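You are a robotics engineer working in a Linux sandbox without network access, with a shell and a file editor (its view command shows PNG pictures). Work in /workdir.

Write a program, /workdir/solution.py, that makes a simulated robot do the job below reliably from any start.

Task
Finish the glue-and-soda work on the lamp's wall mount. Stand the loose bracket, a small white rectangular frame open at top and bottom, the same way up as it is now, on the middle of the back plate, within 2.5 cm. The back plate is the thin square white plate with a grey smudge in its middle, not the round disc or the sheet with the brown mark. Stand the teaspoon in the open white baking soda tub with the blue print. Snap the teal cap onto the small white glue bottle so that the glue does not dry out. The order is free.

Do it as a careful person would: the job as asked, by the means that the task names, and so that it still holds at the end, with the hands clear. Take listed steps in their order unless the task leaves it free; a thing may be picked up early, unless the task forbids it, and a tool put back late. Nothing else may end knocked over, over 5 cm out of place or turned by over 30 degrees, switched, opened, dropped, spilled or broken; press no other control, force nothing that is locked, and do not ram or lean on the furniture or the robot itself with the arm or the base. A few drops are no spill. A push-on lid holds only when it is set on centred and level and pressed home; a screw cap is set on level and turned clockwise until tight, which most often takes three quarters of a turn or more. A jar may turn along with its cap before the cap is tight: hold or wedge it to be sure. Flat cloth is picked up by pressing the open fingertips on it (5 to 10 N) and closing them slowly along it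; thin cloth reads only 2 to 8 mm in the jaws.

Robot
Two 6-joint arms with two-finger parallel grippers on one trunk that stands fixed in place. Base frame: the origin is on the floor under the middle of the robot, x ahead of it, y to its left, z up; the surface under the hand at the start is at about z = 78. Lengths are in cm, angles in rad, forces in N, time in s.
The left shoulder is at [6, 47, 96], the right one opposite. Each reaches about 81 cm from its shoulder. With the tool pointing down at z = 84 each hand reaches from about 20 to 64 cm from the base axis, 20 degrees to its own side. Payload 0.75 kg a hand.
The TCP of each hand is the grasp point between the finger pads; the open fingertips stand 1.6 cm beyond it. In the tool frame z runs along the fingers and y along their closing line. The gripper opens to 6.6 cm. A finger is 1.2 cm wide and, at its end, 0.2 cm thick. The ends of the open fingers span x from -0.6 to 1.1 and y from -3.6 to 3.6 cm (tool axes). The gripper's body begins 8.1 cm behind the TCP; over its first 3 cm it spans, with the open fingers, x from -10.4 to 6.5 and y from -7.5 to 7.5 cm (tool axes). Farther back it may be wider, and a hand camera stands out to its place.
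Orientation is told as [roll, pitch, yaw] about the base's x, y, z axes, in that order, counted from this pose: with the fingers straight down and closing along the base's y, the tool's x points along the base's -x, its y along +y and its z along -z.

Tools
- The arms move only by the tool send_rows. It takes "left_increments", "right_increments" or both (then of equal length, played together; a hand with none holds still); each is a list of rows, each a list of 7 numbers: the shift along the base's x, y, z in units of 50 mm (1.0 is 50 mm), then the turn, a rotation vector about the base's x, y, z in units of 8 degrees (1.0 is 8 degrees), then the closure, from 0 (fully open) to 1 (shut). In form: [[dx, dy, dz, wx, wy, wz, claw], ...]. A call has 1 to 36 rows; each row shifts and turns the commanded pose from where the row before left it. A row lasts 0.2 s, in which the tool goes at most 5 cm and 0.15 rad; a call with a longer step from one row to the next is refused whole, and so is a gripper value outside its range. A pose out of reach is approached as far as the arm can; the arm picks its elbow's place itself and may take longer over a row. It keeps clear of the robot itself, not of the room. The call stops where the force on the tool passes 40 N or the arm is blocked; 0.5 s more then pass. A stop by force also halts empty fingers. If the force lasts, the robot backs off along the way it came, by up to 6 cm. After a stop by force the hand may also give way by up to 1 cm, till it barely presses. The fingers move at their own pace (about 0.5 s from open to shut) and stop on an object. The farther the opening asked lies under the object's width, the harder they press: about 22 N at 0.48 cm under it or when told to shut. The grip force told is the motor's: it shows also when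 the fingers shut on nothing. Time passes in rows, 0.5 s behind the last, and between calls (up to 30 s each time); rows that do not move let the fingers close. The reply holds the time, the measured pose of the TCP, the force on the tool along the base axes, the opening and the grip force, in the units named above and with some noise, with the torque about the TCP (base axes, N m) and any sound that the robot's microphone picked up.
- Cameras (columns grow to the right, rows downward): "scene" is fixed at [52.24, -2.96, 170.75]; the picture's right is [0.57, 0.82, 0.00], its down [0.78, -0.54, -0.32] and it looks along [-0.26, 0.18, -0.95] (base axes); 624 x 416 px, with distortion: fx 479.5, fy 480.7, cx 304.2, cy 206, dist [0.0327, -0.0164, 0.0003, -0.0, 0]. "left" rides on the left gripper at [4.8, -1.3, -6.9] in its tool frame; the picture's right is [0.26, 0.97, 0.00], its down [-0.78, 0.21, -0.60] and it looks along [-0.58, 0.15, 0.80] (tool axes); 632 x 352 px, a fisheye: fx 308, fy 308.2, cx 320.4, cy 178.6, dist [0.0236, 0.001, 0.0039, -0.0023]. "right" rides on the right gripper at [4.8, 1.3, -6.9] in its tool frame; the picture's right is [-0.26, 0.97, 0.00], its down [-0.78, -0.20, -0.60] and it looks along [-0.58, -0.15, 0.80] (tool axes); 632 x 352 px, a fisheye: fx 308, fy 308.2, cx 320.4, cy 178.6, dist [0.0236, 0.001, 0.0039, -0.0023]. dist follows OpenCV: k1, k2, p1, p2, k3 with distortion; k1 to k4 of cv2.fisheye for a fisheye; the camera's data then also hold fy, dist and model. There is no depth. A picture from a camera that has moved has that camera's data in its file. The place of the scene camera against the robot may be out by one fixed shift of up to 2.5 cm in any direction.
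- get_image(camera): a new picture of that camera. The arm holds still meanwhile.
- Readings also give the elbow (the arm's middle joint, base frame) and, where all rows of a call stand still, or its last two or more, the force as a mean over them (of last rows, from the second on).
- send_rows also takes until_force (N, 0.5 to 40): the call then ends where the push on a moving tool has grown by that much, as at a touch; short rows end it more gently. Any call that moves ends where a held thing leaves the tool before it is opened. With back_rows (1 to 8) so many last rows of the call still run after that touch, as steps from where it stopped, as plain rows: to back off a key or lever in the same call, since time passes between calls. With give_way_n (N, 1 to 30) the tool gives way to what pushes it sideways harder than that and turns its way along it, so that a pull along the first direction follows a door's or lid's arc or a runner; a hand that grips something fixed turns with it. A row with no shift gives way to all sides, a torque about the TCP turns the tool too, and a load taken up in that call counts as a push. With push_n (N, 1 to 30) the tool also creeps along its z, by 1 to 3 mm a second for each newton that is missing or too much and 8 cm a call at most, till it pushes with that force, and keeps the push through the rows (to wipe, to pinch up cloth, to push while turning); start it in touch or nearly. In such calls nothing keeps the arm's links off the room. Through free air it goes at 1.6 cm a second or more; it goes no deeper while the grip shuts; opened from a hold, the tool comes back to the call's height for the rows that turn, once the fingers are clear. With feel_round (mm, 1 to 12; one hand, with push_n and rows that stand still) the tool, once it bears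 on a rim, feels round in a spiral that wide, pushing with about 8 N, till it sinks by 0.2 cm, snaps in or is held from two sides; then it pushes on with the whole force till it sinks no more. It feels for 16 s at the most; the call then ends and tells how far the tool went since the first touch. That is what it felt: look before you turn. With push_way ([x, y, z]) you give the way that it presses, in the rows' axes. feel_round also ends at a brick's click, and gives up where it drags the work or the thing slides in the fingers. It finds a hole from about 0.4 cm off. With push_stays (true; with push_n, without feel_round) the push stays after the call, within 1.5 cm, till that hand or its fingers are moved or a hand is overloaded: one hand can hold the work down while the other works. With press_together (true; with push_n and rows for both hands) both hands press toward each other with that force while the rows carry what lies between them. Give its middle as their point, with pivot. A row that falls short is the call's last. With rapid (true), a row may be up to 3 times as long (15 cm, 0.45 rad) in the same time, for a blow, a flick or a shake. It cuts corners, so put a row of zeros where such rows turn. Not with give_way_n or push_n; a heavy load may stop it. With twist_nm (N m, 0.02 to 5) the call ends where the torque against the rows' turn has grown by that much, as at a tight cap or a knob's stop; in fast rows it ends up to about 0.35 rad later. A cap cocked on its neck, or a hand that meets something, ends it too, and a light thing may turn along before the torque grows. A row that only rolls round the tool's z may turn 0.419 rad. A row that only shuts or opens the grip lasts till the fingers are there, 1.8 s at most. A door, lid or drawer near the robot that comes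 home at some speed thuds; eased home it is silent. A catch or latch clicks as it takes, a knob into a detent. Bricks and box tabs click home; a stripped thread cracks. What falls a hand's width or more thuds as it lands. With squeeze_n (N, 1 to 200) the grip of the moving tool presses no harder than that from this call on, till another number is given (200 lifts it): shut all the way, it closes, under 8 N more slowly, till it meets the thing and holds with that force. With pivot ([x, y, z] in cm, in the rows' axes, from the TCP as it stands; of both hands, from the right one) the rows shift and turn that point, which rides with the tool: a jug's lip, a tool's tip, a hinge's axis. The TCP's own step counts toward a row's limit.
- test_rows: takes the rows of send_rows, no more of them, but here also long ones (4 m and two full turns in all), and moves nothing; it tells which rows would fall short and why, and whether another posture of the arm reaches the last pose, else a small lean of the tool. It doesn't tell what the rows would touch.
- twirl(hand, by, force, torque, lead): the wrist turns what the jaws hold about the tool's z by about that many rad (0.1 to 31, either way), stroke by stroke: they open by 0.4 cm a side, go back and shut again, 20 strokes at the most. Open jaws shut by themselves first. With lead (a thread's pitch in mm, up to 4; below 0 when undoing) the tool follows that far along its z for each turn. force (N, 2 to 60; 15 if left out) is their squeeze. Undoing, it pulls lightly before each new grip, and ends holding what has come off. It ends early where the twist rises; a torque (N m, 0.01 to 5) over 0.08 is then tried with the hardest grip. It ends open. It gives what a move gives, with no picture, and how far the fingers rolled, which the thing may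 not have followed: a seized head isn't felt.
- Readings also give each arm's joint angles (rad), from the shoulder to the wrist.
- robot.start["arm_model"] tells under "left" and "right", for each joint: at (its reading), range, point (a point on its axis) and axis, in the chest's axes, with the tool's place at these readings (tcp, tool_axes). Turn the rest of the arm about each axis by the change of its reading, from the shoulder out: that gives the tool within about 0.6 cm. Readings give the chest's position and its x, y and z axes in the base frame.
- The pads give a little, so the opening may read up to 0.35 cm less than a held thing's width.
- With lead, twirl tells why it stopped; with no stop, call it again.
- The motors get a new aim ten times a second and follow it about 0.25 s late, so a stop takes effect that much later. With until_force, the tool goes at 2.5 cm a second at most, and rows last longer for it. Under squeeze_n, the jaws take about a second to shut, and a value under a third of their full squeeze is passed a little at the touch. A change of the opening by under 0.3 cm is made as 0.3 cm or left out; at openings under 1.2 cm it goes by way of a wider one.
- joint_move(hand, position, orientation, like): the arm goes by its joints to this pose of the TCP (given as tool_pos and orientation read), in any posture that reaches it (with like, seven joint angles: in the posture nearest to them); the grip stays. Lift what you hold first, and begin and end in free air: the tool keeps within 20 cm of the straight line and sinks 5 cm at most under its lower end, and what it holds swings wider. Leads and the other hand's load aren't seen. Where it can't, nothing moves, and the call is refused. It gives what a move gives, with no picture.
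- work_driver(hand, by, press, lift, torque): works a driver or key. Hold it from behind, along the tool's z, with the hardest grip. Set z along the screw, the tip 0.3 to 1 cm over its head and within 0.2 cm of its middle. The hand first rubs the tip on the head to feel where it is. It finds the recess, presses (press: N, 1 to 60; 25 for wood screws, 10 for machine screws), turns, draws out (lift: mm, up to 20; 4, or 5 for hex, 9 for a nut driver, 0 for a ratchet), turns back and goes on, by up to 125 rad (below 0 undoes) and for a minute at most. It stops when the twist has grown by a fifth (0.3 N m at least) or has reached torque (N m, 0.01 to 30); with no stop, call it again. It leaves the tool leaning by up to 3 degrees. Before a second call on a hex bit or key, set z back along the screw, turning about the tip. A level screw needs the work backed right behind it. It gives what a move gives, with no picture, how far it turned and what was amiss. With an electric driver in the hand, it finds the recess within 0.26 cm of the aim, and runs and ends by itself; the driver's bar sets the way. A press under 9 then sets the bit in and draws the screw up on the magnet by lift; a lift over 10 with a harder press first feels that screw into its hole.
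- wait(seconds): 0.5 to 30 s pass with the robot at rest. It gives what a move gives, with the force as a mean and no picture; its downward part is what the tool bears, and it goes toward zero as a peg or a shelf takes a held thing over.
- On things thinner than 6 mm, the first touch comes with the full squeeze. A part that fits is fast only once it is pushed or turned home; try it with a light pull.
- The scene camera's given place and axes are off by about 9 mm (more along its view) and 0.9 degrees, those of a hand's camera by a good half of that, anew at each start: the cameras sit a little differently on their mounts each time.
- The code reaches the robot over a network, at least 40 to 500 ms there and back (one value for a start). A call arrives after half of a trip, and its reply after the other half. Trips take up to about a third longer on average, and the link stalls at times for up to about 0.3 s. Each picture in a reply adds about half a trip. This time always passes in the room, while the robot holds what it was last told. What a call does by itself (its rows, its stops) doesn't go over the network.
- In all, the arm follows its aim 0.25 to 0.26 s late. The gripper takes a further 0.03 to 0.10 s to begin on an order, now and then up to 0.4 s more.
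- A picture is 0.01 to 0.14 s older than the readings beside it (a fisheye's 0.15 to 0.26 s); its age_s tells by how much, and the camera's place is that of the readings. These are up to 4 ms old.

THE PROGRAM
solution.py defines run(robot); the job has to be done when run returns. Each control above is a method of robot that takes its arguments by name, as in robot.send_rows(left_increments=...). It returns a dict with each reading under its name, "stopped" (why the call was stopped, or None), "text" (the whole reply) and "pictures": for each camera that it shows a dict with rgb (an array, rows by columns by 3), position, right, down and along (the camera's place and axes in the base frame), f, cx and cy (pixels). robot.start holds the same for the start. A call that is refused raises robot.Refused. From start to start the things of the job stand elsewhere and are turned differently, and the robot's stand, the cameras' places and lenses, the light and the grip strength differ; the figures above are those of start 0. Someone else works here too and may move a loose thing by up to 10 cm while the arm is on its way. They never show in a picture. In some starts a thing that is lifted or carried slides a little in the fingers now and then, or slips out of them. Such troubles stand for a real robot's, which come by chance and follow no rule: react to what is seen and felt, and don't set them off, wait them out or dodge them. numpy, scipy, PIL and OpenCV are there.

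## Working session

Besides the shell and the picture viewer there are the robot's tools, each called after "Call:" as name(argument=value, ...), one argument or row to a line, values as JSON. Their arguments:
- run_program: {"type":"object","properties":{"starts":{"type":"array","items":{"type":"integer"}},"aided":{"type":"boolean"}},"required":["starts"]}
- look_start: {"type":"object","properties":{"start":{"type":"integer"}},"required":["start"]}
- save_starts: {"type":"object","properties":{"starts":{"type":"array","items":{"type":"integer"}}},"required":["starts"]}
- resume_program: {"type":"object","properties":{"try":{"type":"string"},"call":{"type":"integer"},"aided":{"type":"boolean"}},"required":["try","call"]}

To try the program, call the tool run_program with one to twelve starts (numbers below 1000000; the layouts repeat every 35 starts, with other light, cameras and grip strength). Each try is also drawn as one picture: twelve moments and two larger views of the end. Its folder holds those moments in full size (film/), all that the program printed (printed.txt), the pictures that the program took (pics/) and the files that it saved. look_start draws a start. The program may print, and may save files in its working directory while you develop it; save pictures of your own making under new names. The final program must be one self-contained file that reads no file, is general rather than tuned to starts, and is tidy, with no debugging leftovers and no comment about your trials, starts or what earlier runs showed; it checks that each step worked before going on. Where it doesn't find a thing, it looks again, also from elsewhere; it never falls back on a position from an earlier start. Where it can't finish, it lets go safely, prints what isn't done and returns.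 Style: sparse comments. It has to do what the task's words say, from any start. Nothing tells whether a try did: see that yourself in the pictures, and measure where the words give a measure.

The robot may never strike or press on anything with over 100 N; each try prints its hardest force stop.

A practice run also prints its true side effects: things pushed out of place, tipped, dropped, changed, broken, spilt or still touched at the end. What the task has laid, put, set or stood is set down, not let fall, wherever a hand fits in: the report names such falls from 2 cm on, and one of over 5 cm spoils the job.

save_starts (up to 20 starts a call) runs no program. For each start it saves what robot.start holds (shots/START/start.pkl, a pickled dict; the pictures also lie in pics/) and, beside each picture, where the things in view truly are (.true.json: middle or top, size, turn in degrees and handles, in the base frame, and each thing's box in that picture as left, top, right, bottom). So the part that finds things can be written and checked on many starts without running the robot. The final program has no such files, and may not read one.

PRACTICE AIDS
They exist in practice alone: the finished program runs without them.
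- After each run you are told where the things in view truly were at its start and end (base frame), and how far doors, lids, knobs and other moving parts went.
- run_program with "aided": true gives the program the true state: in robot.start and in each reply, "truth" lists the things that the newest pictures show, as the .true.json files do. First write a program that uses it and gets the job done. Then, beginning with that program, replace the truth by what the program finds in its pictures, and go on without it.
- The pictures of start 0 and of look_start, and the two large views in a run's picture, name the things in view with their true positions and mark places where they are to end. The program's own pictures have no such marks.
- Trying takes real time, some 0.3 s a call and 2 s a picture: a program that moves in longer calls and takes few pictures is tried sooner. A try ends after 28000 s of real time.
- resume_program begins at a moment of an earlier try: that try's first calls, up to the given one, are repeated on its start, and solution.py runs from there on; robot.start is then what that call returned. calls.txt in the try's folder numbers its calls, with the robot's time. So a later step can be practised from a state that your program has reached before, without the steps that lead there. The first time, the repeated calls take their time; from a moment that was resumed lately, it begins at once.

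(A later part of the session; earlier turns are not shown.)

```bash
cd /workdir && cat src/d_arm.py src/e_world.py
```

```text
# The robot

class Setback(Exception):
    """A step did not go as planned; the job starts again from a fresh look."""


class Belief:
    """Kalman filter over named errors of six numbers each."""

    def __init__(self, names):
        self.block = {name: slice(6 * i, 6 * i + 6) for i, name in enumerate(names)}
        self.mean, self.cov = np.zeros(6 * len(names)), np.zeros((6 * len(names),) * 2)

    def __getitem__(self, name):
        return self.mean[self.block[name]]

    def widen(self, name, sigma, frame=np.eye(4)):
        block, scaled = self.block[name], adjoint(frame) * sigma
        self.cov[block, block] += scaled @ scaled.T

    def reset(self, name, sigma, frame=np.eye(4), keep=0.0):
        block = self.block[name]
        self.mean[block] *= keep
        self.cov[block] *= keep
        self.cov[:, block] *= keep
        self.widen(name, np.sqrt(1 - keep ** 2) * np.array(sigma), frame)

    def tie(self, name, slopes):
        """Lets an error share in others."""
        mix = np.eye(len(self.mean))
        mix[self.block[name]] += slopes
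        self.cov = mix @ self.cov @ mix.T

    def attach(self, frame, name, offset=np.eye(4)):
        """A frame is a pose and its slopes against all errors. Returns one fixed to it up to the named error."""
        pose, slopes = frame[0] @ offset @ motion(self[name]), frame[1].copy()
        slopes[:, self.block[name]] += adjoint(pose)
        return pose, slopes

    def origin(self):
        return np.eye(4), np.zeros((6, len(self.mean)))

    def update(self, slopes, spread, fit):
        gain = self.cov @ slopes.T @ inv(np.eye(6) + fit.information @ spread)
        self.mean += gain @ fit.pull
        self.cov -= gain @ fit.information @ slopes @ self.cov
        self.cov = (self.cov + self.cov.T) / 2


class Arm:
    LOW = np.array([-2.6, -1.55, 0.2, -2.85, 0.22, -2.85])
    HIGH = np.array([2.6, 1.36, 2.8, 2.85, 2.08, 2.85])
    SLACK = np.array([0.003, 0.017, 0.005, 0.004, 0.004, 0.003])  # how far friction lets each joint trail
    BODY = np.vstack([np.c_[grid(np.linspace(-8.9, 5, 7), np.linspace(-6, 6, 6), [-9.6]), np.full(42, 1.5)],
                      np.c_[grid(np.linspace(-7.4, 3.5, 4), [-4.5, 0, 4.5], [-13]), np.full(12, 3.0)],
                      [(0, 0, -17, 4.5), (4.8, 0, -8.2, 2.5)]])

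    def __init__(self, robot, side, belief):
        self.robot, self.side, self.belief = robot, side, belief
        model = robot.start['arm_model'][side]
        points = np.vstack([np.array(model['point'])[1:6:2], model['tcp']])
        self.shoulder, self.lengths = points[0] + robot.start['chest position'], norm(np.diff(points, axis=0))
        self.claw, self.slack, self.sounds = 0.0, np.zeros(6), ''
        self.joints, self.load, self.practised = None, None, False
        belief.reset((side, 'joints'), np.array([0.8, 0.8, 0.8, 2.3, 1.6, 2.8]) * DEG)
        belief.reset((side, 'mount'), [0.6, 0.6, 0.6, 0.008, 0.008, 0.008])
        self.read(robot.start)
        self.lens = View(robot.start['pictures'][side])
        self.mount = inv(self.links(self.joints)[2]) @ self.lens.pose

    def links(self, joints):
        """Poses of the elbow, the wrist and the tool."""
        q, reach = np.moveaxis(joints, -1, 0), shift(np.outer(self.lengths, Z))
        elbow = shift(self.shoulder) @ turn(2, q[0]) @ turn(1, q[1]) @ reach[0]
        wrist = elbow @ turn(1, q[2]) @ reach[1]
        return elbow, wrist, wrist @ turn(2, q[3]) @ turn(1, q[4]) @ turn(2, q[5]) @ reach[2]

    def angles(self, tool):
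        upper, fore, hand = self.lengths
        wrist = tool[..., :3, 3] - hand * tool[..., :3, 2] - self.shoulder
        span = norm(wrist)
        bend = np.arccos(np.clip((span ** 2 - upper ** 2 - fore ** 2) / (2 * upper * fore), -1, 1))
        waist = np.arctan2(wrist[..., 1], wrist[..., 0])
        lean = np.arccos(wrist[..., 2] / span) - np.arctan2(fore * np.sin(bend), upper + fore * np.cos(bend))
        rest = turn(1, -lean - bend) @ turn(2, -waist) @ tool
        return np.stack([waist, lean, bend, np.arctan2(rest[..., 1, 2], rest[..., 0, 2]),
                         np.arccos(np.clip(rest[..., 2, 2], -1, 1)),
                         np.arctan2(rest[..., 2, 1], -rest[..., 2, 0])], -1)

    def frame(self):
        """Where the tool truly is, as far as is known."""
        joints = self.joints + self.belief[self.side, 'joints']
        pose, slopes = self.links(joints)[2], self.belief.origin()[1]
        nudged = self.links(joints + 1e-5 * np.eye(6))[2]
        slopes[:, self.belief.block[self.side, 'joints']] = twist_of(nudged @ inv(pose)).T / 1e-5
        return self.belief.attach((pose, slopes), (self.side, 'drift'))

    @property
    def pose(self):
        return self.frame()[0]

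    def solve(self, goal):
        """The true joint angles that bring the tool to a goal."""
        return self.angles(goal @ inv(motion(self.belief[self.side, 'drift'])))

    def strain(self, goals):
        joints = self.solve(goals)
        margin = np.minimum(joints - self.LOW, self.HIGH - joints)
        cost = 6 * (np.maximum(0.35 - margin, 0) ** 2).sum(-1) + 0.03 * (joints[..., [3, 5]] ** 2).sum(-1)
        return np.where(margin.min(-1) > 0, cost, np.inf)

    def balls(self, joints, width):
        """Centres and radii of balls that fill the forearm and the gripper."""
        _, wrist, tool = self.links(joints)
        fingers = np.vstack(Fingers(width).solids)
        forearm = apply(wrist, np.outer(np.arange(0, -25, -5), Z))
        centres = np.concatenate([forearm, apply(tool, self.BODY[:, :3]), apply(tool, fingers)], -2)
        return centres, np.r_[np.full(5, 5.0), self.BODY[:, 3], np.zeros(len(fingers))]

    def solids(self):
        """Convex parts that cover the arm, the fingers first."""
        elbow, wrist, _ = self.links(self.joints)
        hand = Fingers(self.width).solids + [grid([-10.5, 6.5], [-7.5, 7.5], [-8, -18])]
        corners = np.array([self.shoulder, elbow[:3, 3], wrist[:3, 3]])[:, None] + grid(*[[-4.5, 4.5]] * 3)
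        return [apply(self.pose, part) for part in hand] + [np.vstack(corners[:2]), np.vstack(corners[1:])]

    def sees(self, tools, points, width):
        """The share of some points that the hand's camera would see from each pose."""
        free = self.lens.without([apply(inv(self.mount), part) for part in Fingers(width).solids])
        return sample(free, self.lens.project(apply(inv(tools @ self.mount), points))).mean(-1)

    def locate(self, tool):
        joints = self.angles(tool)
        keep = 0 if self.joints is None else np.exp(-np.abs(joints - self.joints).sum())
        self.belief.reset((self.side, 'drift'), [0.15, 0.15, 0.15, 0.005, 0.005, 0.005], keep=keep)
        self.joints = joints

    def read(self, reply):
        self.reply, self.width = reply, reply[self.side + '_width']
        self.force = np.array(reply[self.side + '_ft_force'])
        self.sounds += str(reply.get('heard') or '')
        tool = shift(reply[self.side + '_tool_pos'])
        tool[:3, :3] = Rotation.from_euler('xyz', reply[self.side + '_orientation']).as_matrix()
        self.locate(tool @ DOWN)

    def play(self, steps, rests=1, **options):
        """Plays steps of the tool; tells whether they ran to their end."""
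        steps = np.vstack([np.reshape(steps, (-1, 6)), np.zeros((rests, 6))])
        rows = np.c_[steps[:, :3] / 5, steps[:, 3:] / (8 * DEG), np.full(len(steps), self.claw)]
        for part in np.array_split(rows, 1 + (len(rows) - 1) // 36):
            self.read(self.robot.send_rows(**{self.side + '_increments': part.tolist()}, **options))
            if self.load and self.width < self.load.girth:
                thing = self.load
                thing.put(thing.pose, np.zeros(6))
                thing.lost = thing.fallen = True
                raise Setback(f'the {thing.name} slipped out of the fingers')
            if self.reply['stopped']:
                return False
        return True

    def follow(self, route, pace=4.0, **options):
        """Moves along a dense route of true joint angles, gently at its ends, and takes up the joints' slack."""
        def steps(joints):
            tools = self.links(joints - self.belief[self.side, 'joints'])[2]
            return difference(tools[1:], tools[:-1])

        aims = [route[0] + self.slack]
        for before, after in zip(route, route[1:]):
            self.slack = np.clip(self.slack + 5 * (after - before), -self.SLACK, self.SLACK)
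            aims.append(after + self.slack)
        fine = steps(np.array(aims))
        effort = np.r_[0, np.cumsum(np.maximum(norm(fine[:, :3]) / pace, norm(fine[:, 3:]) / 0.14) + 1e-9)]
        time = np.linspace(0, 1, 1 + int(np.ceil(1.3 * effort[-1])))
        marks = effort[-1] * (time - 0.25 * np.sin(2 * np.pi * time) / (2 * np.pi))
        ended = self.play(steps(np.stack([np.interp(marks, effort, aim) for aim in np.transpose(aims)], 1)), **options)
        if not ended and 'until_force' not in options:
            raise Setback(f"the {self.side} arm was stopped: {self.reply['stopped']}")
        return ended

    def route(self, goal, lift=0.0):
        """From here to a goal by the joints, with the shoulder raised in between."""
        start, end = self.solve(self.pose), np.clip(self.solve(goal), self.LOW - 0.1, self.HIGH + 0.1)
        up = lift * np.eye(6)[1]
        return np.vstack([np.linspace(start, start - up, 5)[:-1], np.linspace(start - up, end - up, 25),
                          np.linspace(end - up, end, 5)[1:]])

    def move(self, goal, pace=4.0, **options):
        return self.follow(self.route(goal), pace, **options)

    def grip(self, width):
        self.claw = float(np.clip(1 - width / 6.6, 0, 1))
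        self.play([], rests=6)

# What is where

GOOD = 0.3  # merit of a fit that counts as a sighting
PLATFORM = (19, 85)  # front and top of the robot's own stand


class Thing:
    def __init__(self, name, belief):
        self.name, self.shape, self.belief = name, SHAPES[name], belief
        self.base, self.holder, self.girth = shift([42, 0, TABLE]), None, 0
        self.lost, self.handled, self.fallen, self.placed, self.mistakes = True, False, False, False, []

    def frame(self):
        return self.belief.attach(self.holder.frame() if self.holder else self.belief.origin(), self.name, self.base)

    @property
    def pose(self):
        return self.frame()[0]

    @property
    def middle(self):
        return apply(self.pose, self.shape.hull).mean(0)

    @property
    def pivot(self):
        """The frame that errors are told in: between the finger pads, or else with the base's axes."""
        return inv(self.base) @ shift([PAD, 0, TIP - 0.5] if self.holder else self.base[:3, 3])

    def put(self, pose, sigma, holder=None):
        if self.holder:
            self.holder.load = None
        if holder:
            holder.load, self.handled, pose = self, True, inv(holder.pose) @ pose
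        self.holder, self.base, self.lost = holder, pose, False
        self.belief.reset(self.name, sigma, self.pivot)

    def miss(self):
        self.lost, self.placed = True, False
        self.mistakes.append(self.pose[:3, 3])
        raise Setback(f'the {self.name} is not where it was expected')


class World:
    AREA = (21, 69, -46, 50)
    SLIDE, NUDGE = [0.4, 0.02, 0.5, 0.02, 0.12, 0.02], [0.8, 0.8, 0, 0, 0, 0.08]

    def __init__(self, robot):
        self.robot = robot
        sides = ('left', 'right')
        self.belief = Belief(['scene', *SHAPES] + [(s, part) for s in sides for part in ('joints', 'drift', 'mount')])
        self.belief.reset('scene', [1.5, 1.5, 2, 0.015, 0.015, 0.015])
        self.arms = [Arm(robot, side, self.belief) for side in sides]
        self.things = {name: Thing(name, self.belief) for name in SHAPES}
        self.clutter = np.zeros((0, 3))
        self.view = self.viewer = None

    def known(self):
        return [thing for thing in self.things.values() if not thing.lost]

    def shoot(self, arm=None):
        name = arm.side if arm else 'scene'
        self.view, self.viewer = View(self.robot.get_image(camera=name)['pictures'][name]), arm
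        if arm:
            arm.locate(self.view.pose @ inv(arm.mount))

    def camera(self):
        arm = self.viewer
        if arm:
            return self.belief.attach(arm.frame(), (arm.side, 'mount'), arm.mount)
        return self.belief.attach(self.belief.origin(), 'scene', self.view.pose)

    def mask(self, things=(), margin=3):
        """Pixels that neither the robot nor some things cover."""
        solids = [part for arm in self.arms for part in arm.solids()[:4 if arm is self.viewer else None]]
        solids += [apply(thing.pose, thing.shape.hull) for thing in things]
        solids = [apply(inv(self.camera()[0]), points) for points in solids]
        return self.view.without([points for points in solids if points[:, 2].min() > 0], margin)

    def measure(self, shape, frame, free, least=GOOD):
        """Fits a shape near its frame in the newest picture; a fit of enough merit goes into the belief."""
        camera = self.camera()
        pose, slopes = inv(camera[0]) @ frame[0], adjoint(inv(frame[0])) @ (frame[1] - camera[1])
        spread = slopes @ self.belief.cov @ slopes.T + np.diag([0.025] * 3 + [0.004] * 3) ** 2
        fit = self.view.track(shape, pose, spread, free)
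        if fit and fit.merit > least:
            self.belief.update(slopes, spread, fit)
        return fit

    def spot(self, thing, least=GOOD):
        """The fit of a thing, or None if it is out of sight."""
        eye = self.camera()[0][:3, 3]
        distance = np.inf if thing.name == 'plate' else norm(thing.middle - eye)
        nearer = [other for other in self.known() if other is not thing and other.name not in ('plate', 'spoon')
                  and norm(other.middle - eye) < distance]
        return self.measure(thing.shape, thing.frame(), self.mask(nearer), least)

    def mind_shift(self, thing):
        """Loosens what is known of a thing's pose if it fits the picture clearly better a little way off."""
        before, cov = self.spot(thing, np.inf), self.belief.cov.copy()
        if before and before.seen > 0.3:
            self.belief.widen(thing.name, self.SLIDE if thing.holder else self.NUDGE, thing.pivot)
            after = self.spot(thing, np.inf)
            if not after or after.merit < max(GOOD + 0.05, before.merit + 0.05):
                self.belief.cov = cov

    def look(self, arm=None, doubted=None):
        """Takes a picture and tells how well each thing that should be in it fits, as far as it is in sight."""
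        self.shoot(arm)
        for thing in filter(None, (arm and arm.load, doubted)):
            self.mind_shift(thing)
        fits = {thing: self.spot(thing, np.inf) for thing in self.known()}
        fits = {thing: self.spot(thing) for thing in sorted(filter(fits.get, fits), key=lambda t: -fits[t].merit)}
        return {thing: fit.merit / min(1, 2 * fit.seen) for thing, fit in fits.items() if fit}

    def confirm(self, thing, *arms, least=GOOD):
        """Checks by some hands' cameras, or else from above, that a thing is still at its place."""
        merits = [seen[thing] for seen in (self.look(arm, thing) for arm in arms) if thing in seen]
        if (max(merits) if merits else self.look().get(thing, 1)) < least:
            thing.miss()

    def hunt(self, thing, area=AREA):
        """Searches the newest picture for a thing whose place is not known."""
        camera, slopes = self.camera()
        table = inv(camera) @ shift(TABLE * Z)
        if not self.view.colours:
            self.view.classify(table, self.mask())
        rests, options = thing.shape.rests[:None if thing.fallen else 1], []
        taken = [other for other in self.known() if other.name != 'plate' or not thing.handled]
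        for fit in self.view.hunt(thing.shape, table, rests, area, self.mask(taken)):
            pose = camera @ fit.pose
            rest = max(rests, key=lambda rest: rest[2, :3] @ pose[2, :3])
            sight = pose[:3, 3] - camera[:3, 3]
            place = camera[:3, 3] + sight * (TABLE + rest[2, 3] - camera[2, 3]) / sight[2]
            merit = fit.merit - 0.15 * sum(norm(place - other) < 2 for other in thing.mistakes)
            merit -= 0.1 * ramp(norm(place - thing.pose[:3, 3]), 20, 45) * thing.handled
            options.append((merit, shift(place - rest[:3, 3]) @ turn(2, bearing((pose @ inv(rest))[:, 0])) @ rest))
        merit, pose = max(options, key=lambda option: option[0], default=(0, None))
        if merit > 0.55:
            thing.put(pose, [0.4, 0.4, 0.01, 0, 0, 0.1])
            self.belief.tie(thing.name, adjoint(thing.pivot)[:, :2] @ (adjoint(shift(-pose[:3, 3])) @ slopes)[:2])
            self.spot(thing)

    def sight(self):
        return self.view, inv(self.camera()[0]), self.mask()

    def seek(self, thing, poses, sigma, sights):
        """Tries whether some pictures agree that a thing is at about one of some poses."""
        shape, spread, options = thing.shape, np.diag(sigma) ** 2, []
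        scores = [sum(view.match(shape, eye @ pose, shape.outline(inv(eye @ pose)[:3, 3]), free, 3)[0]
                      for view, eye, free in sights) for pose in poses]
        for pose in poses[np.argsort(scores)[-8:]]:
            fits = [view.track(shape, eye @ pose, spread, free) for view, eye, free in sights]
            merits = sorted(fit.merit if fit else 0 for fit in fits)
            options.append((np.mean(merits[-2:]), inv(sights[-1][1]) @ fits[-1].pose if fits[-1] else pose))
        merit, pose = max(options, key=lambda option: option[0])
        if merit > GOOD:
            thing.put(pose, sigma)
        return merit > GOOD

    def survey(self):
        """With the arms aside, checks every thing from above and notes what else stands on the table."""
        for arm in self.arms:
            self.park(arm)
        for thing, merit in self.look().items():
            thing.lost = merit < GOOD and not thing.holder and not thing.placed
        self.view.classify(inv(self.camera()[0]) @ shift(TABLE * Z), self.mask())
        for thing in self.things.values():
            if thing.lost:
                self.hunt(thing)
        if not any(arm.load for arm in self.arms):
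            eye, odd = inv(self.camera()[0]), blurred(self.mask(self.known(), 8) * (1 - self.view.colours['bare']), 2)
            points = grid(np.arange(24, 78, 1.5), np.arange(-45, 60, 1.5), TABLE + np.arange(1, 12, 2.5))
            feet = points * [1, 1, 0] + TABLE * Z
            self.clutter = points[(sample(odd, self.view.project(apply(eye, points))) > 0.6)
                                  & (sample(blurred(odd, 6), self.view.project(apply(eye, feet))) > 0.15)]

    def find(self, thing):
        """Searches the table with the hands' cameras, outward from where a lost thing was last."""
        last = thing.pose[:3, 3] * [1, 1, 0] + TABLE * Z
        points = grid([29, 43, 57], np.arange(-36, 46, 18), [TABLE])
        for point in [last, *points[np.argsort(norm(points - last))]]:
            arm = min(self.arms, key=lambda arm: norm(arm.shoulder - point) - 99 * bool(arm.load))
            if thing.lost and self.overlook(arm, point, distance=26):
                self.look(arm)
                self.hunt(thing, (max(point[0] - 16, self.AREA[0]), point[0] + 16, point[1] - 16, point[1] + 16))
        if thing.lost:
            thing.fallen = True
            raise Setback(f'the {thing.name} was not found')

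    def gaps(self, arm, joints, width, ignore=()):
        """Clearance of the arm and its load from the table and the things, and from the clutter."""
        centres, radii = arm.balls(joints, width)
        heights = (centres[..., 2] - radii)[:, radii > 0]
        clouds = [np.zeros((1, 3))]
        for thing in self.known():
            if thing not in ignore and thing.holder is arm:
                load = apply(arm.links(joints)[2] @ inv(arm.pose) @ thing.pose, thing.shape.cloud[::2])
                centres, radii = np.hstack([centres, load]), np.r_[radii, np.zeros(load.shape[1])]
                heights = np.hstack([heights, load[..., 2]])
            elif thing not in ignore:
                clouds.append(apply(thing.pose, thing.shape.cloud))
        floor = np.where(centres[..., 0] - radii < PLATFORM[0], centres[..., 2] - radii - PLATFORM[1], 9).min(1)
        hard, soft = ((cKDTree(np.vstack(points)).query(centres, distance_upper_bound=9)[0] - radii).min(1)
                      for points in (clouds, [clouds[0], self.clutter]))
        return np.minimum(hard, np.minimum(floor, heights.min(1) - TABLE)), soft

    def room(self, thing, poses):
        """Clearance of a thing at each pose from all else on the table."""
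        others = [apply(other.pose, other.shape.cloud) for other in self.known() if other is not thing]
        points = apply(poses, thing.shape.hull)
        gaps = cKDTree(np.vstack([self.clutter, *others])).query(points)[0]
        return np.minimum(gaps, points[..., 0] - self.AREA[0]).min(1)

    def cost(self, arm, goals, width, ignore=(), least=0.5):
        """Infinite for poses that are out of reach or leave less than the least gap."""
        cost = arm.strain(goals)
        able = np.isfinite(cost)
        if able.any():
            hard, soft = self.gaps(arm, arm.solve(goals[able]), width, ignore)
            cost[able] += np.where(hard < least, np.inf, 3 * ramp(hard, least + 2, least) ** 3) + 4 * ramp(soft, 2, -1) ** 2
        return cost

    def travel(self, arm, goal):
        """Goes to a goal by the lowest route that is clear."""
        routes = [arm.route(goal, lift) for lift in (0, 0.08, 0.16, 0.26, 0.4)]
        risks = []
        for route in routes:
            hard, soft = self.gaps(arm, route, arm.width)
            risks.append(ramp(min(3, hard[0], hard[-1]) - hard.min(), 0.3, 3) * 10
                         + ramp(min(2, soft[0], soft[-1]) - soft.min(), 0.3, 3) * 3)
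        arm.follow(routes[np.argmin(np.array(risks) + 0.05 * np.arange(len(routes)))])

    def withdraw(self, arm):
        """Straight up, until the fingers and their load are above the things."""
        parts = arm.solids()[:4] + ([apply(arm.load.pose, arm.load.shape.hull)] if arm.load else [])
        rise = TABLE + (6 if arm.load is self.things['bracket'] else 11) - np.vstack(parts)[:, 2].min()
        if rise > 0.5:
            arm.move(shift(rise * Z) @ arm.pose, 2)

    def park(self, arm):
        """Clears the view from above; a load stays low over the table."""
        goals = pointing([[30, np.copysign(52, arm.shoulder[1]), TABLE + 27]], 0, 0)
        if arm.load:
            goals = shift(np.vstack([circle(24, 0, 24), circle(24, 6, 24)])) @ arm.pose
            places = goals[:, :3, 3]
            cost = self.cost(arm, goals, arm.width, least=2) + 0.1 * (norm(places - arm.shoulder) + places[:, 2])
            cost += 5 * ramp(places[:, 0], 32, 24)
            goals = goals[np.argsort(cost)[:min(1, np.isfinite(cost).sum())]]
        if len(goals) and norm(arm.pose[:3, 3] - goals[0, :3, 3]) > 6:
            self.travel(arm, goals[0])

    def take_over(self, arm):
        for other in self.arms:
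            if other is not arm:
                self.park(other)

    def overlook(self, arm, point, facing=None, distance=20, slant=0):
        """Turns the camera to a point from some way off, if asked facing a certain way; tells whether it could."""
        yaw, tilt = grid(np.arange(0, 360, 15), np.arange(-20, 71, 10)).T * DEG
        width, off_axis = (arm.width, 0.27) if arm.load else (6.6, 0.4)
        goals = pointing(point, yaw, tilt) @ shift([off_axis * (distance + 7) - 4.8, 0, -distance])
        cost = self.cost(arm, goals, width, least=2) + 1.5 * (tilt - slant) ** 2 + 99 * (tilt < slant - 0.4)
        cost += 0.1 * norm(arm.solve(goals) - arm.joints) ** 2 if facing is None else 4 - 4 * np.cos(yaw - facing)
        if cost.min() < 99:
            if not slant:
                self.take_over(arm)
            self.travel(arm, goals[cost.argmin()])
            if arm.width < width - 0.5:
                arm.grip(width)
        return cost.min() < 99

    def observe(self, arm, thing):
        """Posts a hand to watch a thing from its own side, out of the other one's way."""
        return self.overlook(arm, thing.middle + 2 * Z, bearing(thing.middle - arm.shoulder), 27, 0.8)

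    def inspect(self, arm, thing, facing=None):
        if self.overlook(arm, thing.middle, facing):
            self.confirm(thing, arm)

    def practise(self, arm, things):
        """Learns the errors of an arm from its own fingers and from views of things."""
        for width in (0, 6.6):
            arm.grip(width)
            self.shoot(arm)
            self.measure(Fingers(arm.width), arm.frame(), self.view.free)
        for thing, swing in zip(things, (-0.9, 0.9)):
            self.overlook(arm, thing.middle, bearing(thing.middle - arm.shoulder) + swing)
            self.look(arm)
        arm.practised = True
```

```bash
cd /workdir && cat src/f_jobs.py; cat dev/tail.py
```

```text
# The jobs

class Hold:
    """A place to grip a thing at, the axis that the jaws close along (None: across a round thing) and its width."""

    def __init__(self, spot, axis, width, opening, depth, cost=0.0, leans=(0,)):
        self.spot, self.axis, self.width, self.opening = np.array([spot]), axis, width, opening
        self.depth, self.cost, self.leans = depth, cost, leans

    def tools(self, pose):
        """Tool poses for this hold on a thing at a pose, and their costs."""
        across = np.cross(pose[:3, 2], Z) if self.axis is None else pose[:3, :3] @ self.axis
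        if norm(across) < 0.4:
            yaws = np.arange(0, 360, 15) * DEG
        else:
            yaws = bearing(across) + np.array([-90, 90]) * DEG
        yaw, tilt, lean = grid(yaws, np.arange(-45, 46, 15) * DEG, self.leans).T
        tools = pointing(apply(pose, self.spot)[0], yaw, tilt) @ turn(0, lean) @ shift([-PAD, 0, self.depth - TIP])
        tips = apply(tools, grid([PAD - 0.5, PAD + 0.5], [-self.opening / 2, self.opening / 2], [TIP]))
        tools = shift(np.outer(np.maximum(TABLE + 0.1 - tips[..., 2].min(1), 0), Z)) @ tools
        return tools, self.cost + tilt ** 2 + 6 * np.abs(lean) + (np.inf if abs(across[2]) > 0.4 else 0)


class Job:
    """Takes a thing to its target."""
    needs_watching, views = False, 1

    def __init__(self, world):
        self.world, (self.thing, self.target) = world, (world.things[name] for name in self.names)
        self.arm = self.hold = self.goal = None

    def endings(self, arm, hold, grasp, joints, goals, cost):
        """What it costs to bring the thing to each goal with a grasp."""
        tools, world = goals @ grasp, self.world
        hovers, outline = shift(self.hover * Z) @ tools, apply(self.target.pose, self.target.shape.hull)
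        cost = cost + world.cost(arm, tools, hold.opening, [self.thing]) + arm.strain(hovers)
        cost += 0.7 * (1 + tools[:, 2, 2]) + 0.03 * norm(arm.solve(tools) - joints) ** 2
        return cost + 0.5 * ramp(arm.sees(hovers, outline, hold.width), 0.5, 0.2)

    def ways(self, pose, goals, cost):
        """Arm, hold and grasp for the thing at a pose, and for each such way a row of costs, one to a goal."""
        ways, table = [None], [np.full(len(goals), np.inf)]
        for arm in self.world.arms:
            options = []
            for hold in self.holds:
                tools, costs = hold.tools(pose)
                for back, share in ((0, 1), (4, 0.3), (9, 0.3)):
                    costs += share * self.world.cost(arm, tools @ shift(-back * Z), hold.opening, [self.thing])
                options += [(costs[i], hold, tools[i]) for i in np.flatnonzero(np.isfinite(costs))]
            for start, hold, tool in sorted(options, key=lambda option: option[0])[:40]:
                ways.append((arm, hold, inv(pose) @ tool))
                table.append(start + self.endings(*ways[-1], arm.solve(tool), goals, cost))
        return ways, np.array(table)

    def stops(self):
        """Free places on the table to set the thing down at, and their costs."""
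        x, y, yaw = grid(np.arange(29, 54, 4), np.arange(-32, 33, 4), np.arange(0, 360, 45) * DEG)[::3].T
        stops = shift(np.c_[x, y, 0 * x + TABLE]) @ turn(2, yaw)
        cost = 0.03 * sum(norm(stops[:, :3, 3] - thing.middle) for thing in (self.thing, self.target))
        free = self.world.room(self.thing, stops) > 3
        return stops[free], cost[free]

    def relay(self, stops, cost):
        """The stop that is cheapest together with the way on from it."""
        cheap = np.argsort(cost)[:min(90, np.isfinite(cost).sum()):3]
        if not len(cheap):
            raise Setback(f'no arm can move the {self.thing.name}')
        return min(cheap, key=lambda i: cost[i] + min(99, self.ways(stops[i], *self.goals())[1].min()))

    def plan(self):
        """The arm and the grasp that lead to the target, or else to a stop on the way."""
        ways, table = self.ways(self.thing.pose, *self.goals())
        if np.isfinite(table.min()):
            return ways[table.min(1).argmin()]
        stops, cost = self.stops()
        ways, table = self.ways(self.thing.pose, stops, cost)
        return ways[table[:, self.relay(stops, table.min(0))].argmin()]

    def pick(self):
        world, thing = self.world, self.thing
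        arm, hold, grasp = self.plan()
        self.arm, self.hold = arm, hold
        if not arm.practised:
            world.practise(arm, [self.target, thing])
        world.inspect(arm, self.target)
        world.inspect(arm, thing)
        arm.grip(hold.opening)
        world.travel(arm, thing.pose @ grasp @ shift(-9 * Z))
        world.confirm(thing, arm)
        for back in (5, 3, 1.5, 0.6, 0):
            arm.move(thing.pose @ grasp @ shift(-back * Z), 1.5)
            if back > 1:
                world.confirm(thing, arm, least=GOOD / 2)
        arm.grip(0)
        thing.girth = max(0.45 * hold.width, hold.width - 0.7)
        if not thing.girth < arm.width < hold.width + 0.5:
            thing.miss()
        held = inv(arm.pose) @ thing.pose
        held[1, 3] -= apply(held, hold.spot)[0, 1]
        thing.put(arm.pose @ held, self.play, arm)
        arm.move(shift(3 * Z) @ arm.pose, 1.5)
        world.look(arm)

    def in_hand(self, goals, cost):
        return self.endings(self.arm, self.hold, inv(self.thing.pose) @ self.arm.pose, self.arm.joints, goals, cost)

    def above(self, height, goal=None):
        goal = self.target.pose @ self.goal if goal is None else goal
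        return shift(height * Z) @ goal @ inv(self.thing.pose) @ self.arm.pose

    def approach(self, heights):
        """Carries the thing over its goal and down, looking before each step; the other hand may have to help see."""
        world, arm, (goals, cost) = self.world, self.arm, self.goals()
        cost = self.in_hand(goals, cost)
        if not np.isfinite(cost.min()):
            self.set_aside()
            raise Setback(f'the {self.thing.name} has to be taken anew')
        self.goal, eyes = inv(self.target.pose) @ goals[cost.argmin()], [arm]
        if self.needs_watching:
            eyes += [other for other in world.arms if other is not arm and world.observe(other, self.target)]
        world.travel(arm, self.above(self.hover))
        world.confirm(self.target, *eyes)
        for height in heights:
            arm.move(self.above(height), 1.5)
            world.confirm(self.target, *eyes, least=GOOD / 2)

    def let_go(self):
        arm = self.arm
        self.thing.put(self.thing.pose, [0.3, 0.3, 0.2, 0.03, 0.03, 0.05])
        arm.grip(self.hold.opening)
        arm.move(shift(7 * unit(Z - 0.5 * arm.pose[:3, 2])) @ arm.pose, 1.5)

    def set_aside(self):
        stops, cost = self.stops()
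        stop = stops[self.relay(stops, self.in_hand(stops, cost))]
        self.world.travel(self.arm, self.above(4, stop))
        for height in (1.5, 0.5, 0):
            self.world.look(self.arm)
            self.arm.move(self.above(height, stop), 1)
        self.let_go()

    def arrived(self):
        """Looks at the target from up to three sides for the thing, and tells whether it is as it should be."""
        world, thing, sights = self.world, self.thing, []
        thing.placed, facing = False, bearing(-thing.pose[:, 0])
        for swing in (None, 1.0, -1.0) if self.views == 1 else (0.5, -0.5, 1.8, -1.8):
            world.inspect(self.arm, self.target, swing and facing + swing)
            sights.append(world.sight())
            if len(sights) >= self.views and world.seek(thing, *self.rests(), sights[-self.views - 1:]):
                thing.placed = self.settled()
                break
        return thing.placed

    def check(self):
        if not self.arrived():
            raise Setback(f'the {self.thing.name} has not ended as it should')

    def attempt(self):
        world, thing = self.world, self.thing
        world.survey()
        world.find(self.target)
        if not (thing.handled and thing.lost and self.arrived()):
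            world.find(thing)
            if not thing.holder:
                self.pick()
            self.deliver()
            self.check()

    def recover(self):
        if self.arm:
            if self.arm.load:
                self.arm.play([], rests=4)
            elif self.arm.claw == 1:
                self.arm.grip(self.hold.opening)
            self.world.withdraw(self.arm)


class BracketJob(Job):
    names, task = ('bracket', 'plate'), 'stand the bracket on the back plate'
    holds = [Hold((0, 0, 2.8), Y, 4, 5.8, 1.5), *(Hold((x, 0, 3.2), Y, 4, 5.2, 0.9, 0.7) for x in (-2, 0, 2)),
             *(Hold((0, y, 3.3), Y, 0.3, 1.8, 0.7, 2.5) for y in (-1.85, 1.85)),
             *(Hold((x, 0, 3.3), X, 0.3, 1.8, 0.7, 2.5) for x in (-3.35, 3.35))]
    play, hover = [0.2, 0.05, 0.2, 0.01, 0.05, 0.02], 4

    def goals(self):
        yaws = np.arange(0, 360, 15) * DEG
        return self.target.pose @ shift(0.2 * Z) @ turn(2, yaws), 0 * yaws

    def deliver(self):
        self.approach((2, 1, 0.4))
        self.arm.move(self.above(-0.1), 1)
        self.let_go()

    def rests(self):
        return self.goals()[0][:12], [0.7, 0.7, 0.1, 0.01, 0.01, 0.1]

    def settled(self):
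        return norm(self.thing.pose[:3, 3] - self.target.pose[:3, 3]) < 1.5


class CapJob(Job):
    names, task = ('cap', 'bottle'), 'snap the cap onto the glue bottle'
    holds = [Hold((0, 0, 1.9), None, 1.2, 3.2, 0.8), Hold((0, 0, 1.9), None, 1.2, 2.2, 0.8, 0.7)]
    play, hover = [0.15, 0.04, 0.15, 0.02, 0.06, 0.02], 5
    snapped = False

    def goals(self):
        yaws = np.arange(0, 360, 15) * DEG
        return self.target.pose @ shift(6.6 * Z) @ turn(2, yaws), 0 * yaws

    def deliver(self):
        arm = self.arm
        self.approach((3.6, 2.8))
        for _ in range(6):
            if norm(difference(self.above(2.5), arm.pose)[:2]) < 0.12:
                break
            arm.move(self.above(2.5), 1)
            self.world.confirm(self.target, arm)
        for height in (1.6, 0.8):
            arm.move(self.above(height), 1)
            self.world.confirm(self.target, arm, least=GOOD / 2)
        self.press()
        self.let_go()

    def press(self):
        """Bears down step by step, holding the line, until the cap snaps; then takes the load off again."""
        arm, seat = self.arm, self.above(0)
        start, sent, arm.sounds = arm.pose, np.zeros(6), ''
        for _ in range(20):
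            step = difference(seat, arm.pose)
            sunk, step[2] = step[2], -0.35
            ended = arm.play(step, rests=2)
            sent = sent + step if ended else difference(arm.pose, start)
            self.snapped = 'snap' in arm.sounds
            if self.snapped or not ended or arm.force[2] > 34 or sunk > 1.2:
                break
        arm.play([(difference(arm.pose, start) - sent) / 4] * 4)
        self.snapped = 'snap' in arm.sounds

    def rests(self):
        return self.goals()[0][:1], [0.2, 0.2, 0.3, 0.03, 0.03, 0.01]

    def settled(self):
        return self.snapped


class SpoonJob(Job):
    names, task = ('spoon', 'tub'), 'stand the teaspoon in the soda tub'
    holds = [Hold((-2.3, 0, 0.55), Y, 0.65, 2.8, 0.5),
             *(Hold((x, 0, 0.5), Y, 0.65, 1.8, 0.5, 0.8, (-0.2, 0, 0.2)) for x in (-3.7, -2.3, -1))]
    play, hover, needs_watching, views = [0.2, 0.05, 0.15, 0.05, 0.06, 0.03], 8, True, 2

    def leaning(self, out, yaw, pitch, roll):
        tips = self.target.pose @ turn(2, yaw) @ shift(np.outer(out, X) + 0.6 * Z)
        return tips @ turn(1, pitch) @ turn(0, roll) @ shift([-7, 0, -0.7])

    def goals(self):
        yaw, pitch, roll = grid(np.arange(0, 360, 20), [52, 62, 72], np.arange(-90, 91, 30)).T * DEG
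        return self.leaning(2.6 * np.cos(pitch) + 0.2, yaw, pitch, roll), 0.2 * roll ** 2

    def deliver(self):
        self.approach((7, 4, 2))
        self.arm.move(self.above(0), 0.6, until_force=8)
        self.let_go()

    def rests(self):
        yaw, pitch, roll = grid(np.arange(0, 360, 6), [43, 50, 58, 68], [0, 180]).T * DEG
        return self.leaning(6.3 / np.tan(pitch) - 3.9, yaw, pitch, roll), [0.3, 0.3, 0.3, 0.25, 0.05, 0.05]

    def settled(self):
        return True


def succeeds(job, step, robot):
    """Runs a step of a job; after a setback the hand is brought back to a safe height."""
    try:
        step()
        return True
    except (Setback, robot.Refused) as setback:
        print(f'{job.task}: {setback}')
    for _ in range(3):
        try:
            job.recover()
            break
        except (Setback, robot.Refused) as setback:
            print(f'{job.task}: {setback}')
    return False


def run(robot):
    world = World(robot)
    jobs = [kind(world) for kind in (BracketJob, CapJob, SpoonJob)]
    for _ in range(2):
        for job in jobs:
            for _ in range(4):
                if not job.thing.placed:
                    succeeds(job, job.attempt, robot)
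            if job.thing.holder:
                succeeds(job, job.set_aside, robot)
        for job in jobs[:-1]:
            if job.thing.placed:
                succeeds(job, job.check, robot)
        if all(job.thing.placed for job in jobs):
            break
    succeeds(jobs[-1], world.survey, robot)
    for job in jobs:
        print('done:' if job.thing.placed else 'NOT DONE:', job.task)


# ---- development tail ----
import pickle as _pk, time as _time, traceback as _tb
np.set_printoptions(precision=2, suppress=True, linewidth=220)
_OUT = open('out.txt', 'w')
_LOG = []
_NAMES = {'plate':'back plate','tub':'soda tub','bracket':'bracket box','bottle':'instant glue bottle','cap':'glue cap','spoon':'teaspoon'}
def log(*a): print(*a, file=_OUT, flush=True)
class _Rec:
    def __init__(s, r):
        s.r = r; s.start = r.start; s.Refused = r.Refused; s.n = 0; s.truth = {}; s.note('start', {}, r.start)
    def note(s, name, kw, out):
        o = dict(out); o['pictures'] = {c: {**p, 'rgb': cv2.imencode('.webp', p['rgb'], [cv2.IMWRITE_WEBP_QUALITY, 101])[1]} for c, p in out.get('pictures', {}).items()}
        _LOG.append((name, kw, o))
        if out.get('pictures'): s.truth = {t['name']: t for t in out.get('truth') or []}
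    def __getattr__(s, name):
        def call(**kw):
            out = getattr(s.r, name)(**kw); s.n += 1; s.note(name, kw, out); s.last = out
            return out
        return call
_FITS = []; _LASTFIT = {}
def _wrap(cls, name, after):
    f = getattr(cls, name)
    def g(self, *a, **k):
        out = f(self, *a, **k); after(self, out, *a, **k); return out
    setattr(cls, name, g)
def _tr(v, fit, shape, *a):
    if fit: _LASTFIT[shape] = fit
_wrap(View, 'track', _tr)
_wrap(World, 'shoot', lambda w, *a: (_LASTFIT.clear(), _M.clear(), setattr(w.view, 'n', _R.n), _CAMS.__setitem__(_R.n, None)))
_CAMS = {}
def _centre(t): return apply(t.pose, (t.shape.hull.min(0) + t.shape.hull.max(0))[None] / 2)[0]
def _look(w, found, arm=None, d=None):
    o = ''
    for t in w.known():
        f = _LASTFIT.get(t.shape)
        if f and (f.seen > .25 or t.holder): o += f" {'+' if found.get(t, 0) > GOOD else '-' if t in found else '?'}{t.name[:3]}{'H' * bool(t.holder)} {f.merit:.2f}/{f.seen:.1f}/{f.surprise:.0f}"
    _CAMS[_R.n] = (w.camera()[0], {t.name: t.pose for t in w.known()}, np.packbits(w.mask() > 0))
    log(f'#{_R.n} LOOK', arm.side if arm else 'scene', o)
    _FITS.append((_R.n, [(t.name, found.get(t, 0) > GOOD, inv(w.camera()[0]) @ t.pose, _LASTFIT.get(t.shape)) for t in w.known()]))
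    for t in w.things.values():
        T = _R.truth.get(_NAMES[t.name])
        if T and t.holder:
            j = {'cap': 'bottle', 'spoon': 'tub', 'bracket': 'plate'}[t.name]; U = _R.truth.get(_NAMES[j])
            log('      held', t.name, 'est', _centre(t), 'tilt', round(np.arccos(t.pose[2, 2]) / DEG, 1), 'true', T['centre'], T['tilt'], *(['| relerr', _centre(t) - _centre(w.things[j]) - np.subtract(T['centre'], U['centre']), 'true', np.subtract(T['centre'], U['centre']).round(1), 'tgt tilt', U['tilt']] if U else []))
        elif T:
            old = _WAS.get(t.name)
            if old is not None and not old[2] and (norm(np.subtract(T['centre'], old[0])) > .35 or abs(T['tilt'] - old[1]) > 4): log('      TRUE MOVE', t.name, old[:2], '->', T['centre'], T['tilt'], 'hand', *[a.pose[:3, 3] for a in w.arms if a is w.viewer])
        if T: _WAS[t.name] = (T['centre'], T['tilt'], bool(t.holder) and 1)
_WAS = {}; _SEEKS = []; _M = {}
import sys as _sys
_put = Thing.put
def _p(t, *a):
    _M['merit'] = _sys._getframe(1).f_locals.get('merit', 0); _put(t, *a)
Thing.put = _p
def _seek(w, ok, t, *a):
    f = _LASTFIT.get(t.shape); log('SEEK', t.name, ok, len(a[2]), round(_M.get('merit', 0), 2), _centre(t), (_R.truth.get(_NAMES[t.name]) or {}).get('centre'))
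    _FITS.append((_R.n, [(t.name, ok, inv(w.camera()[0]) @ t.pose, _LASTFIT.get(t.shape)) for t in w.things.values()]))
_wrap(World, 'seek', _seek)
_ms = World.mind_shift
def _slide(w, t):
    c = w.belief.cov.trace(); _ms(w, t)
    if w.belief.cov.trace() > c + 1e-6: log('      SLIDE' if t.holder else '      NUDGE', t.name)
World.mind_shift = _slide
_wrap(World, 'look', _look)
def _play(a, ok, steps, *r, **k):
    x = {k: v for k, v in a.reply.items() if not k.startswith(('left', 'right', 'chest', 'text', 'truth', 'pict', 'stopped', 'time', 'stops so')) or 'reach' in k}
    log(f'#{_R.n} {a.side[0]} n={len(np.reshape(steps, (-1, 6)))}', a.pose[:3, 3], 'w', a.width, 'F', a.force, a.reply['stopped'] or '', x or '', end=' ')
    log() if not getattr(a, 'goal', 0) else None
def log(*a, **k): print(*a, file=_OUT, flush=True, **k)
_wrap(Arm, 'play', _play)
_f = Arm.follow
def _follow(a, route, *r, **k):
    a.goal = 1
    try: out = _f(a, route, *r, **k)
    finally: a.goal = 0
    g = a.links(route[-1])[2] @ motion(a.belief[a.side, 'drift'])
    log('err', a.pose[:3, 3] - g[:3, 3], round(norm(twist_of(inv(g) @ a.pose)[3:]) / DEG, 1)); return out
Arm.follow = _follow
_wrap(World, 'hunt', lambda w, ok, t, *a: log('HUNT', t.name, not t.lost and t.pose[:3, 3], (_R.truth.get(_NAMES[t.name]) or {}).get('centre')))
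_wrap(Job, 'plan', lambda j, o: log('PLAN', j.thing.name, o[0].side, 'hold', j.holds.index(o[1]), o[0].solve(j.thing.pose @ o[2]), 'tool z', (j.thing.pose @ o[2])[:3, 2], 'x', (j.thing.pose @ o[2])[:3, 0]))
_wrap(Job, 'approach', lambda j, o, h: log('AIM', j.thing.name, j.arm.solve(j.above(0)), 'tool z', j.above(0)[:3, 2], 'x', j.above(0)[:3, 0]))
_wrap(Job, 'relay', lambda j, i, stops, c: log('RELAY', j.thing.name, stops[i][:3, 3], round(bearing(stops[i][:, 0]) / DEG)))
_cp = CapJob.press
def _press(j):
    log('PRESS'); n = _R.n; _cp(j); log('PRESSED', j.snapped, 'steps', _R.n - n - 1, 'F', np.round([o[j.arm.side + '_ft_force'][2] for _, _, o in _LOG[n + 1:]]).astype(int))
CapJob.press = _press
_si = Setback.__init__
Setback.__init__ = lambda s, m: (log(f'\nSETBACK #{_R.n}', m), _si(s, m))[1]
_run = run
def run(robot):
    global _R
    _R = _Rec(robot); t0 = _time.process_time()
    try: _run(_R)
    except Exception: log(_tb.format_exc()); print(_tb.format_exc()[-600:])
    log('cpu', round(_time.process_time() - t0), 'calls', _R.n)
    _pk.dump(_CAMS, open('cams.pkl', 'wb')); _pk.dump(_LOG, open('log.pkl', 'wb')); _pk.dump([(n, [(a, b, c, f and (f.pose, f.merit, f.seen)) for a, b, c, f in L]) for n, L in _FITS], open('fits.pkl', 'wb'))
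```

```bash
cd /workdir && ls runs | tail -20; cat dev/rep.py; cat dev/pv.py; cat dev/lib.py | head -60
```

```text
006_start112
006_start113
006_start114
006_start115
006_start116
007_start0
008_start0
008_start1
008_start2
008_start3
008_start4
008_start5
009_start10
009_start11
009_start2
009_start4
009_start6
009_start7
009_start8
009_start9
import sys,glob,re
# short report of a batch: rep.py 008 [pattern]
pat=sys.argv[2] if len(sys.argv)>2 else 'SETBACK|TRUE MOVE|SLIDE|NUDGE|PRESSED|SEEK (spoon|.*False)|RELAY|Traceback|Error|^cpu|stopped|reach'
for d in sorted(glob.glob(f'/workdir/runs/{sys.argv[1]}*'),key=lambda d:int(d.split('start')[-1].split('_')[0])):
    print('==',d.split('/')[-1]);n=''
    for l in open(d+'/out.txt'):
        m=re.match(r'#\d+',l)
        if m:n=m.group()
        if re.search(pat,l):print('' if m else n,re.sub(r'\s+',' ',l.strip())[:190])
import sys
sys.path.insert(0,'/workdir/dev')
from lib import *
# usage: pv.py run out cols scale n1 n2 ... ; draws fitted outlines (green found / red not)
RUNS={}
run0=sys.argv[1];out=sys.argv[2];cols=int(sys.argv[3]);sc=float(sys.argv[4]);ns=[a for a in sys.argv[5:]]
ims=[]
for a in ns:
    run=run0
    if '/' in a:run=run0+a.split('/')[0];a=a.split('/')[1]
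    if run not in RUNS:RUNS={run:(pickle.load(open(run+'/log.pkl','rb')),dict(pickle.load(open(run+'/fits.pkl','rb'))))}
    L,F=RUNS[run]
    n=int(a.split(':')[0]);name=a.split(':')[1] if ':' in a else None
    while not L[n][2]['pictures']:n+=1
    p=dict(list(L[n][2]['pictures'].values())[0]);p['rgb']=cv2.imdecode(p['rgb'],1);v=View(p)
    im=p['rgb'].copy()
    if name:
        t=[t for t in F[n] if t[0]==name][0];e=SHAPES[name].outline(inv(t[2])[:3,3]);uv=v.project(apply(t[2],e[:,:3]))
        ex=[]
        if t[3]:e2=SHAPES[name].outline(inv(t[3][0])[:3,3]);ex=[v.project(apply(t[3][0],e2[::2,:3]))]
        im=crop(im,uv,int(sc),ex);ims.append(label(im,f'{n} {name} {t[3][1] if t[3] else 0:.2f}'));continue
    for nm,ok,pose,f in F.get(n,[]):
        e=SHAPES[nm].outline(inv(pose)[:3,3]);P=apply(pose,e[::2,:3])
        if len(P) and P[:,2].min()>0:
            for u in v.project(P):
                if 0<=u[0]<im.shape[1]-1 and 0<=u[1]<im.shape[0]-1: im[int(u[1]+.5),int(u[0]+.5)]=(0,255,0) if ok else (255,0,0)
    ims.append(label(im,str(n)))
mont(ims,cols,out,sc if sc<10 else 1)
import glob,pickle,json,sys,time
exec(''.join(open(f).read() for f in sorted(glob.glob('/workdir/src/[a-y]_*.py'))))
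np.set_printoptions(precision=2,suppress=True,linewidth=200)
NAMES={'plate':'back plate','tub':'soda tub','bracket':'bracket box','bottle':'instant glue bottle','cap':'glue cap','spoon':'teaspoon'}
def truth(s):
    T={}
    for k in (s%35,s%35+35):
      for c in ['scene','left','right']:
        try:
          for t in json.load(open(f'/workdir/shots/{k}/pics/000_{c}.true.json'))['things']:T.setdefault(t['name'],t)
        except FileNotFoundError:pass
    return T
def tpose(n,t): return shift([*t['centre'][:2],78])@turn(2,(t['yaw']+90*(n=='bracket'))*DEG)
def draw(rgb,uvs,s=2):
    im=cv2.resize(rgb,None,fx=s,fy=s,interpolation=cv2.INTER_CUBIC)
    for uv,c in zip(uvs,[(255,0,0),(0,255,0),(0,0,255),(255,255,0),(255,0,255),(0,255,255)]*5):
        for u in uv:
            if np.abs(u).max()<2000:cv2.circle(im,tuple(np.round((u+.5)*s-.5).astype(int)),1 if s>2 else 0,c,-1)
    return im
def mont(ims,cols,out,scale=1):
    h=max(i.shape[0] for i in ims);w=max(i.shape[1] for i in ims)
    M=np.zeros(((len(ims)+cols-1)//cols*h,cols*w,3),np.uint8)
    for k,i in enumerate(ims): M[k//cols*h:k//cols*h+i.shape[0],k%cols*w:k%cols*w+i.shape[1]]=i
    if scale!=1:M=cv2.resize(M,None,fx=scale,fy=scale,interpolation=cv2.INTER_AREA if scale<1 else cv2.INTER_CUBIC)
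    cv2.imwrite(out,M[...,::-1])
def crop(rgb,uv,size=200,extra=()):
    lo,hi=uv.min(0),uv.max(0);c=(lo+hi)/2;r=max((hi-lo).max()/2+8,16);k=size/(2*r)
    M=np.array([[k,0,size/2-k*c[0]],[0,k,size/2-k*c[1]]]);im=cv2.warpAffine(rgb,M,(size,size),flags=cv2.INTER_CUBIC)
    for pts,col in zip([uv[::2],*extra],[(255,0,0),(0,255,0),(0,0,255)]):
        for u in pts*k+M[:,2]:
            if np.abs(u).max()<5000:cv2.circle(im,tuple(np.round(u).astype(int)),1,col,-1)
    return im
def label(im,t): cv2.putText(im,t,(2,12),0,.42,(0,0,0),3);cv2.putText(im,t,(2,12),0,.42,(255,255,0),1);return im
def load(run):
    L=pickle.load(open(run+'/log.pkl','rb'))
    for n,kw,o in L:
        for p in o['pictures'].values():p['rgb']=cv2.imdecode(p['rgb'],1)
    return L
def scenes():
    out=[]
    for s in (0,3,12,26):out.append((s,dict(pickle.load(open(f'runs/004_start{s}/log.pkl','rb')))['park']['pictures']['scene'],None))
    seen=set()
    for r in sorted(glob.glob('runs/*_start*/log.pkl')):
        s=int(r.split('start')[1].split('/')[0])
        if int(r[5:8])<6 or s in seen:continue
        seen.add(s);L=pickle.load(open(r,'rb'))
        p=next(o['pictures']['scene'] for n,kw,o in L[1:] if 'scene' in o['pictures']);p['rgb']=cv2.imdecode(p['rgb'],1);out.append((s,p,None))
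    for s in range(40):out.append((s,pickle.load(open(f'shots/{s}/start.pkl','rb'))['pictures']['scene'],{t['name'] for t in json.load(open(f'shots/{s}/pics/000_scene.true.json'))['things']}))
    return out
```

```bash
cd /workdir && awk '/^#12[0-9] |^#13[0-2] /{p=1} p{print} /^#133 /{exit}' runs/009_start7/out.txt | cut -c1-220 | head -40
```

```text
#120 LOOK right  +spo 0.61/0.5/0
#121 r n=4 [ 37.72 -21.9   84.87] w 1.76 F [5.  2.8 5.9]   err [ 0.06 -0.03  0.23] 0.4
#122 LOOK right  +spo 0.60/0.6/0
#123 r n=2 [ 37.19 -22.13  82.74] w 1.76 F [5.  1.8 5.1]   err [-0.09 -0.15  0.06] 0.2
#124 LOOK right  +spo 0.56/0.5/1
#125 r n=2 [ 37.02 -22.01  81.17] w 1.76 F [1.8 1.8 5.7]   err [ 0.03  0.07 -0.04] 0.4
#126 LOOK right  +spo 0.57/0.5/1
#127 r n=1 [ 36.9  -22.2   80.31] w 1.76 F [4.2 2.7 4.7]   err [ 0.08 -0.05 -0.01] 0.3
#128 r n=1 [ 36.65 -22.11  79.82] w 1.76 F [3.9 2.7 6. ]   err [-0.05  0.06  0.08] 0.2
#129 r n=0 [ 36.61 -22.13  79.79] w 0.71 F [-0.3 -1.1  6.2]   

SETBACK #130 the spoon slipped out of the fingers
#131 r n=0 [ 36.51 -22.17  82.53] w 1.8 F [-3.6 -1.8 -0.2]   
#132 r n=6 [ 36.21 -22.46  89.46] w 1.8 F [ -1.6  -1.4 -10.1]   err [-0.29 -0.27 -1.11] 1.8
#133 r n=13 [ 30.33 -51.92 105.67] w 1.8 F [13.5 -1.8  5.1]   err [0.31 0.09 0.75] 2.0
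```

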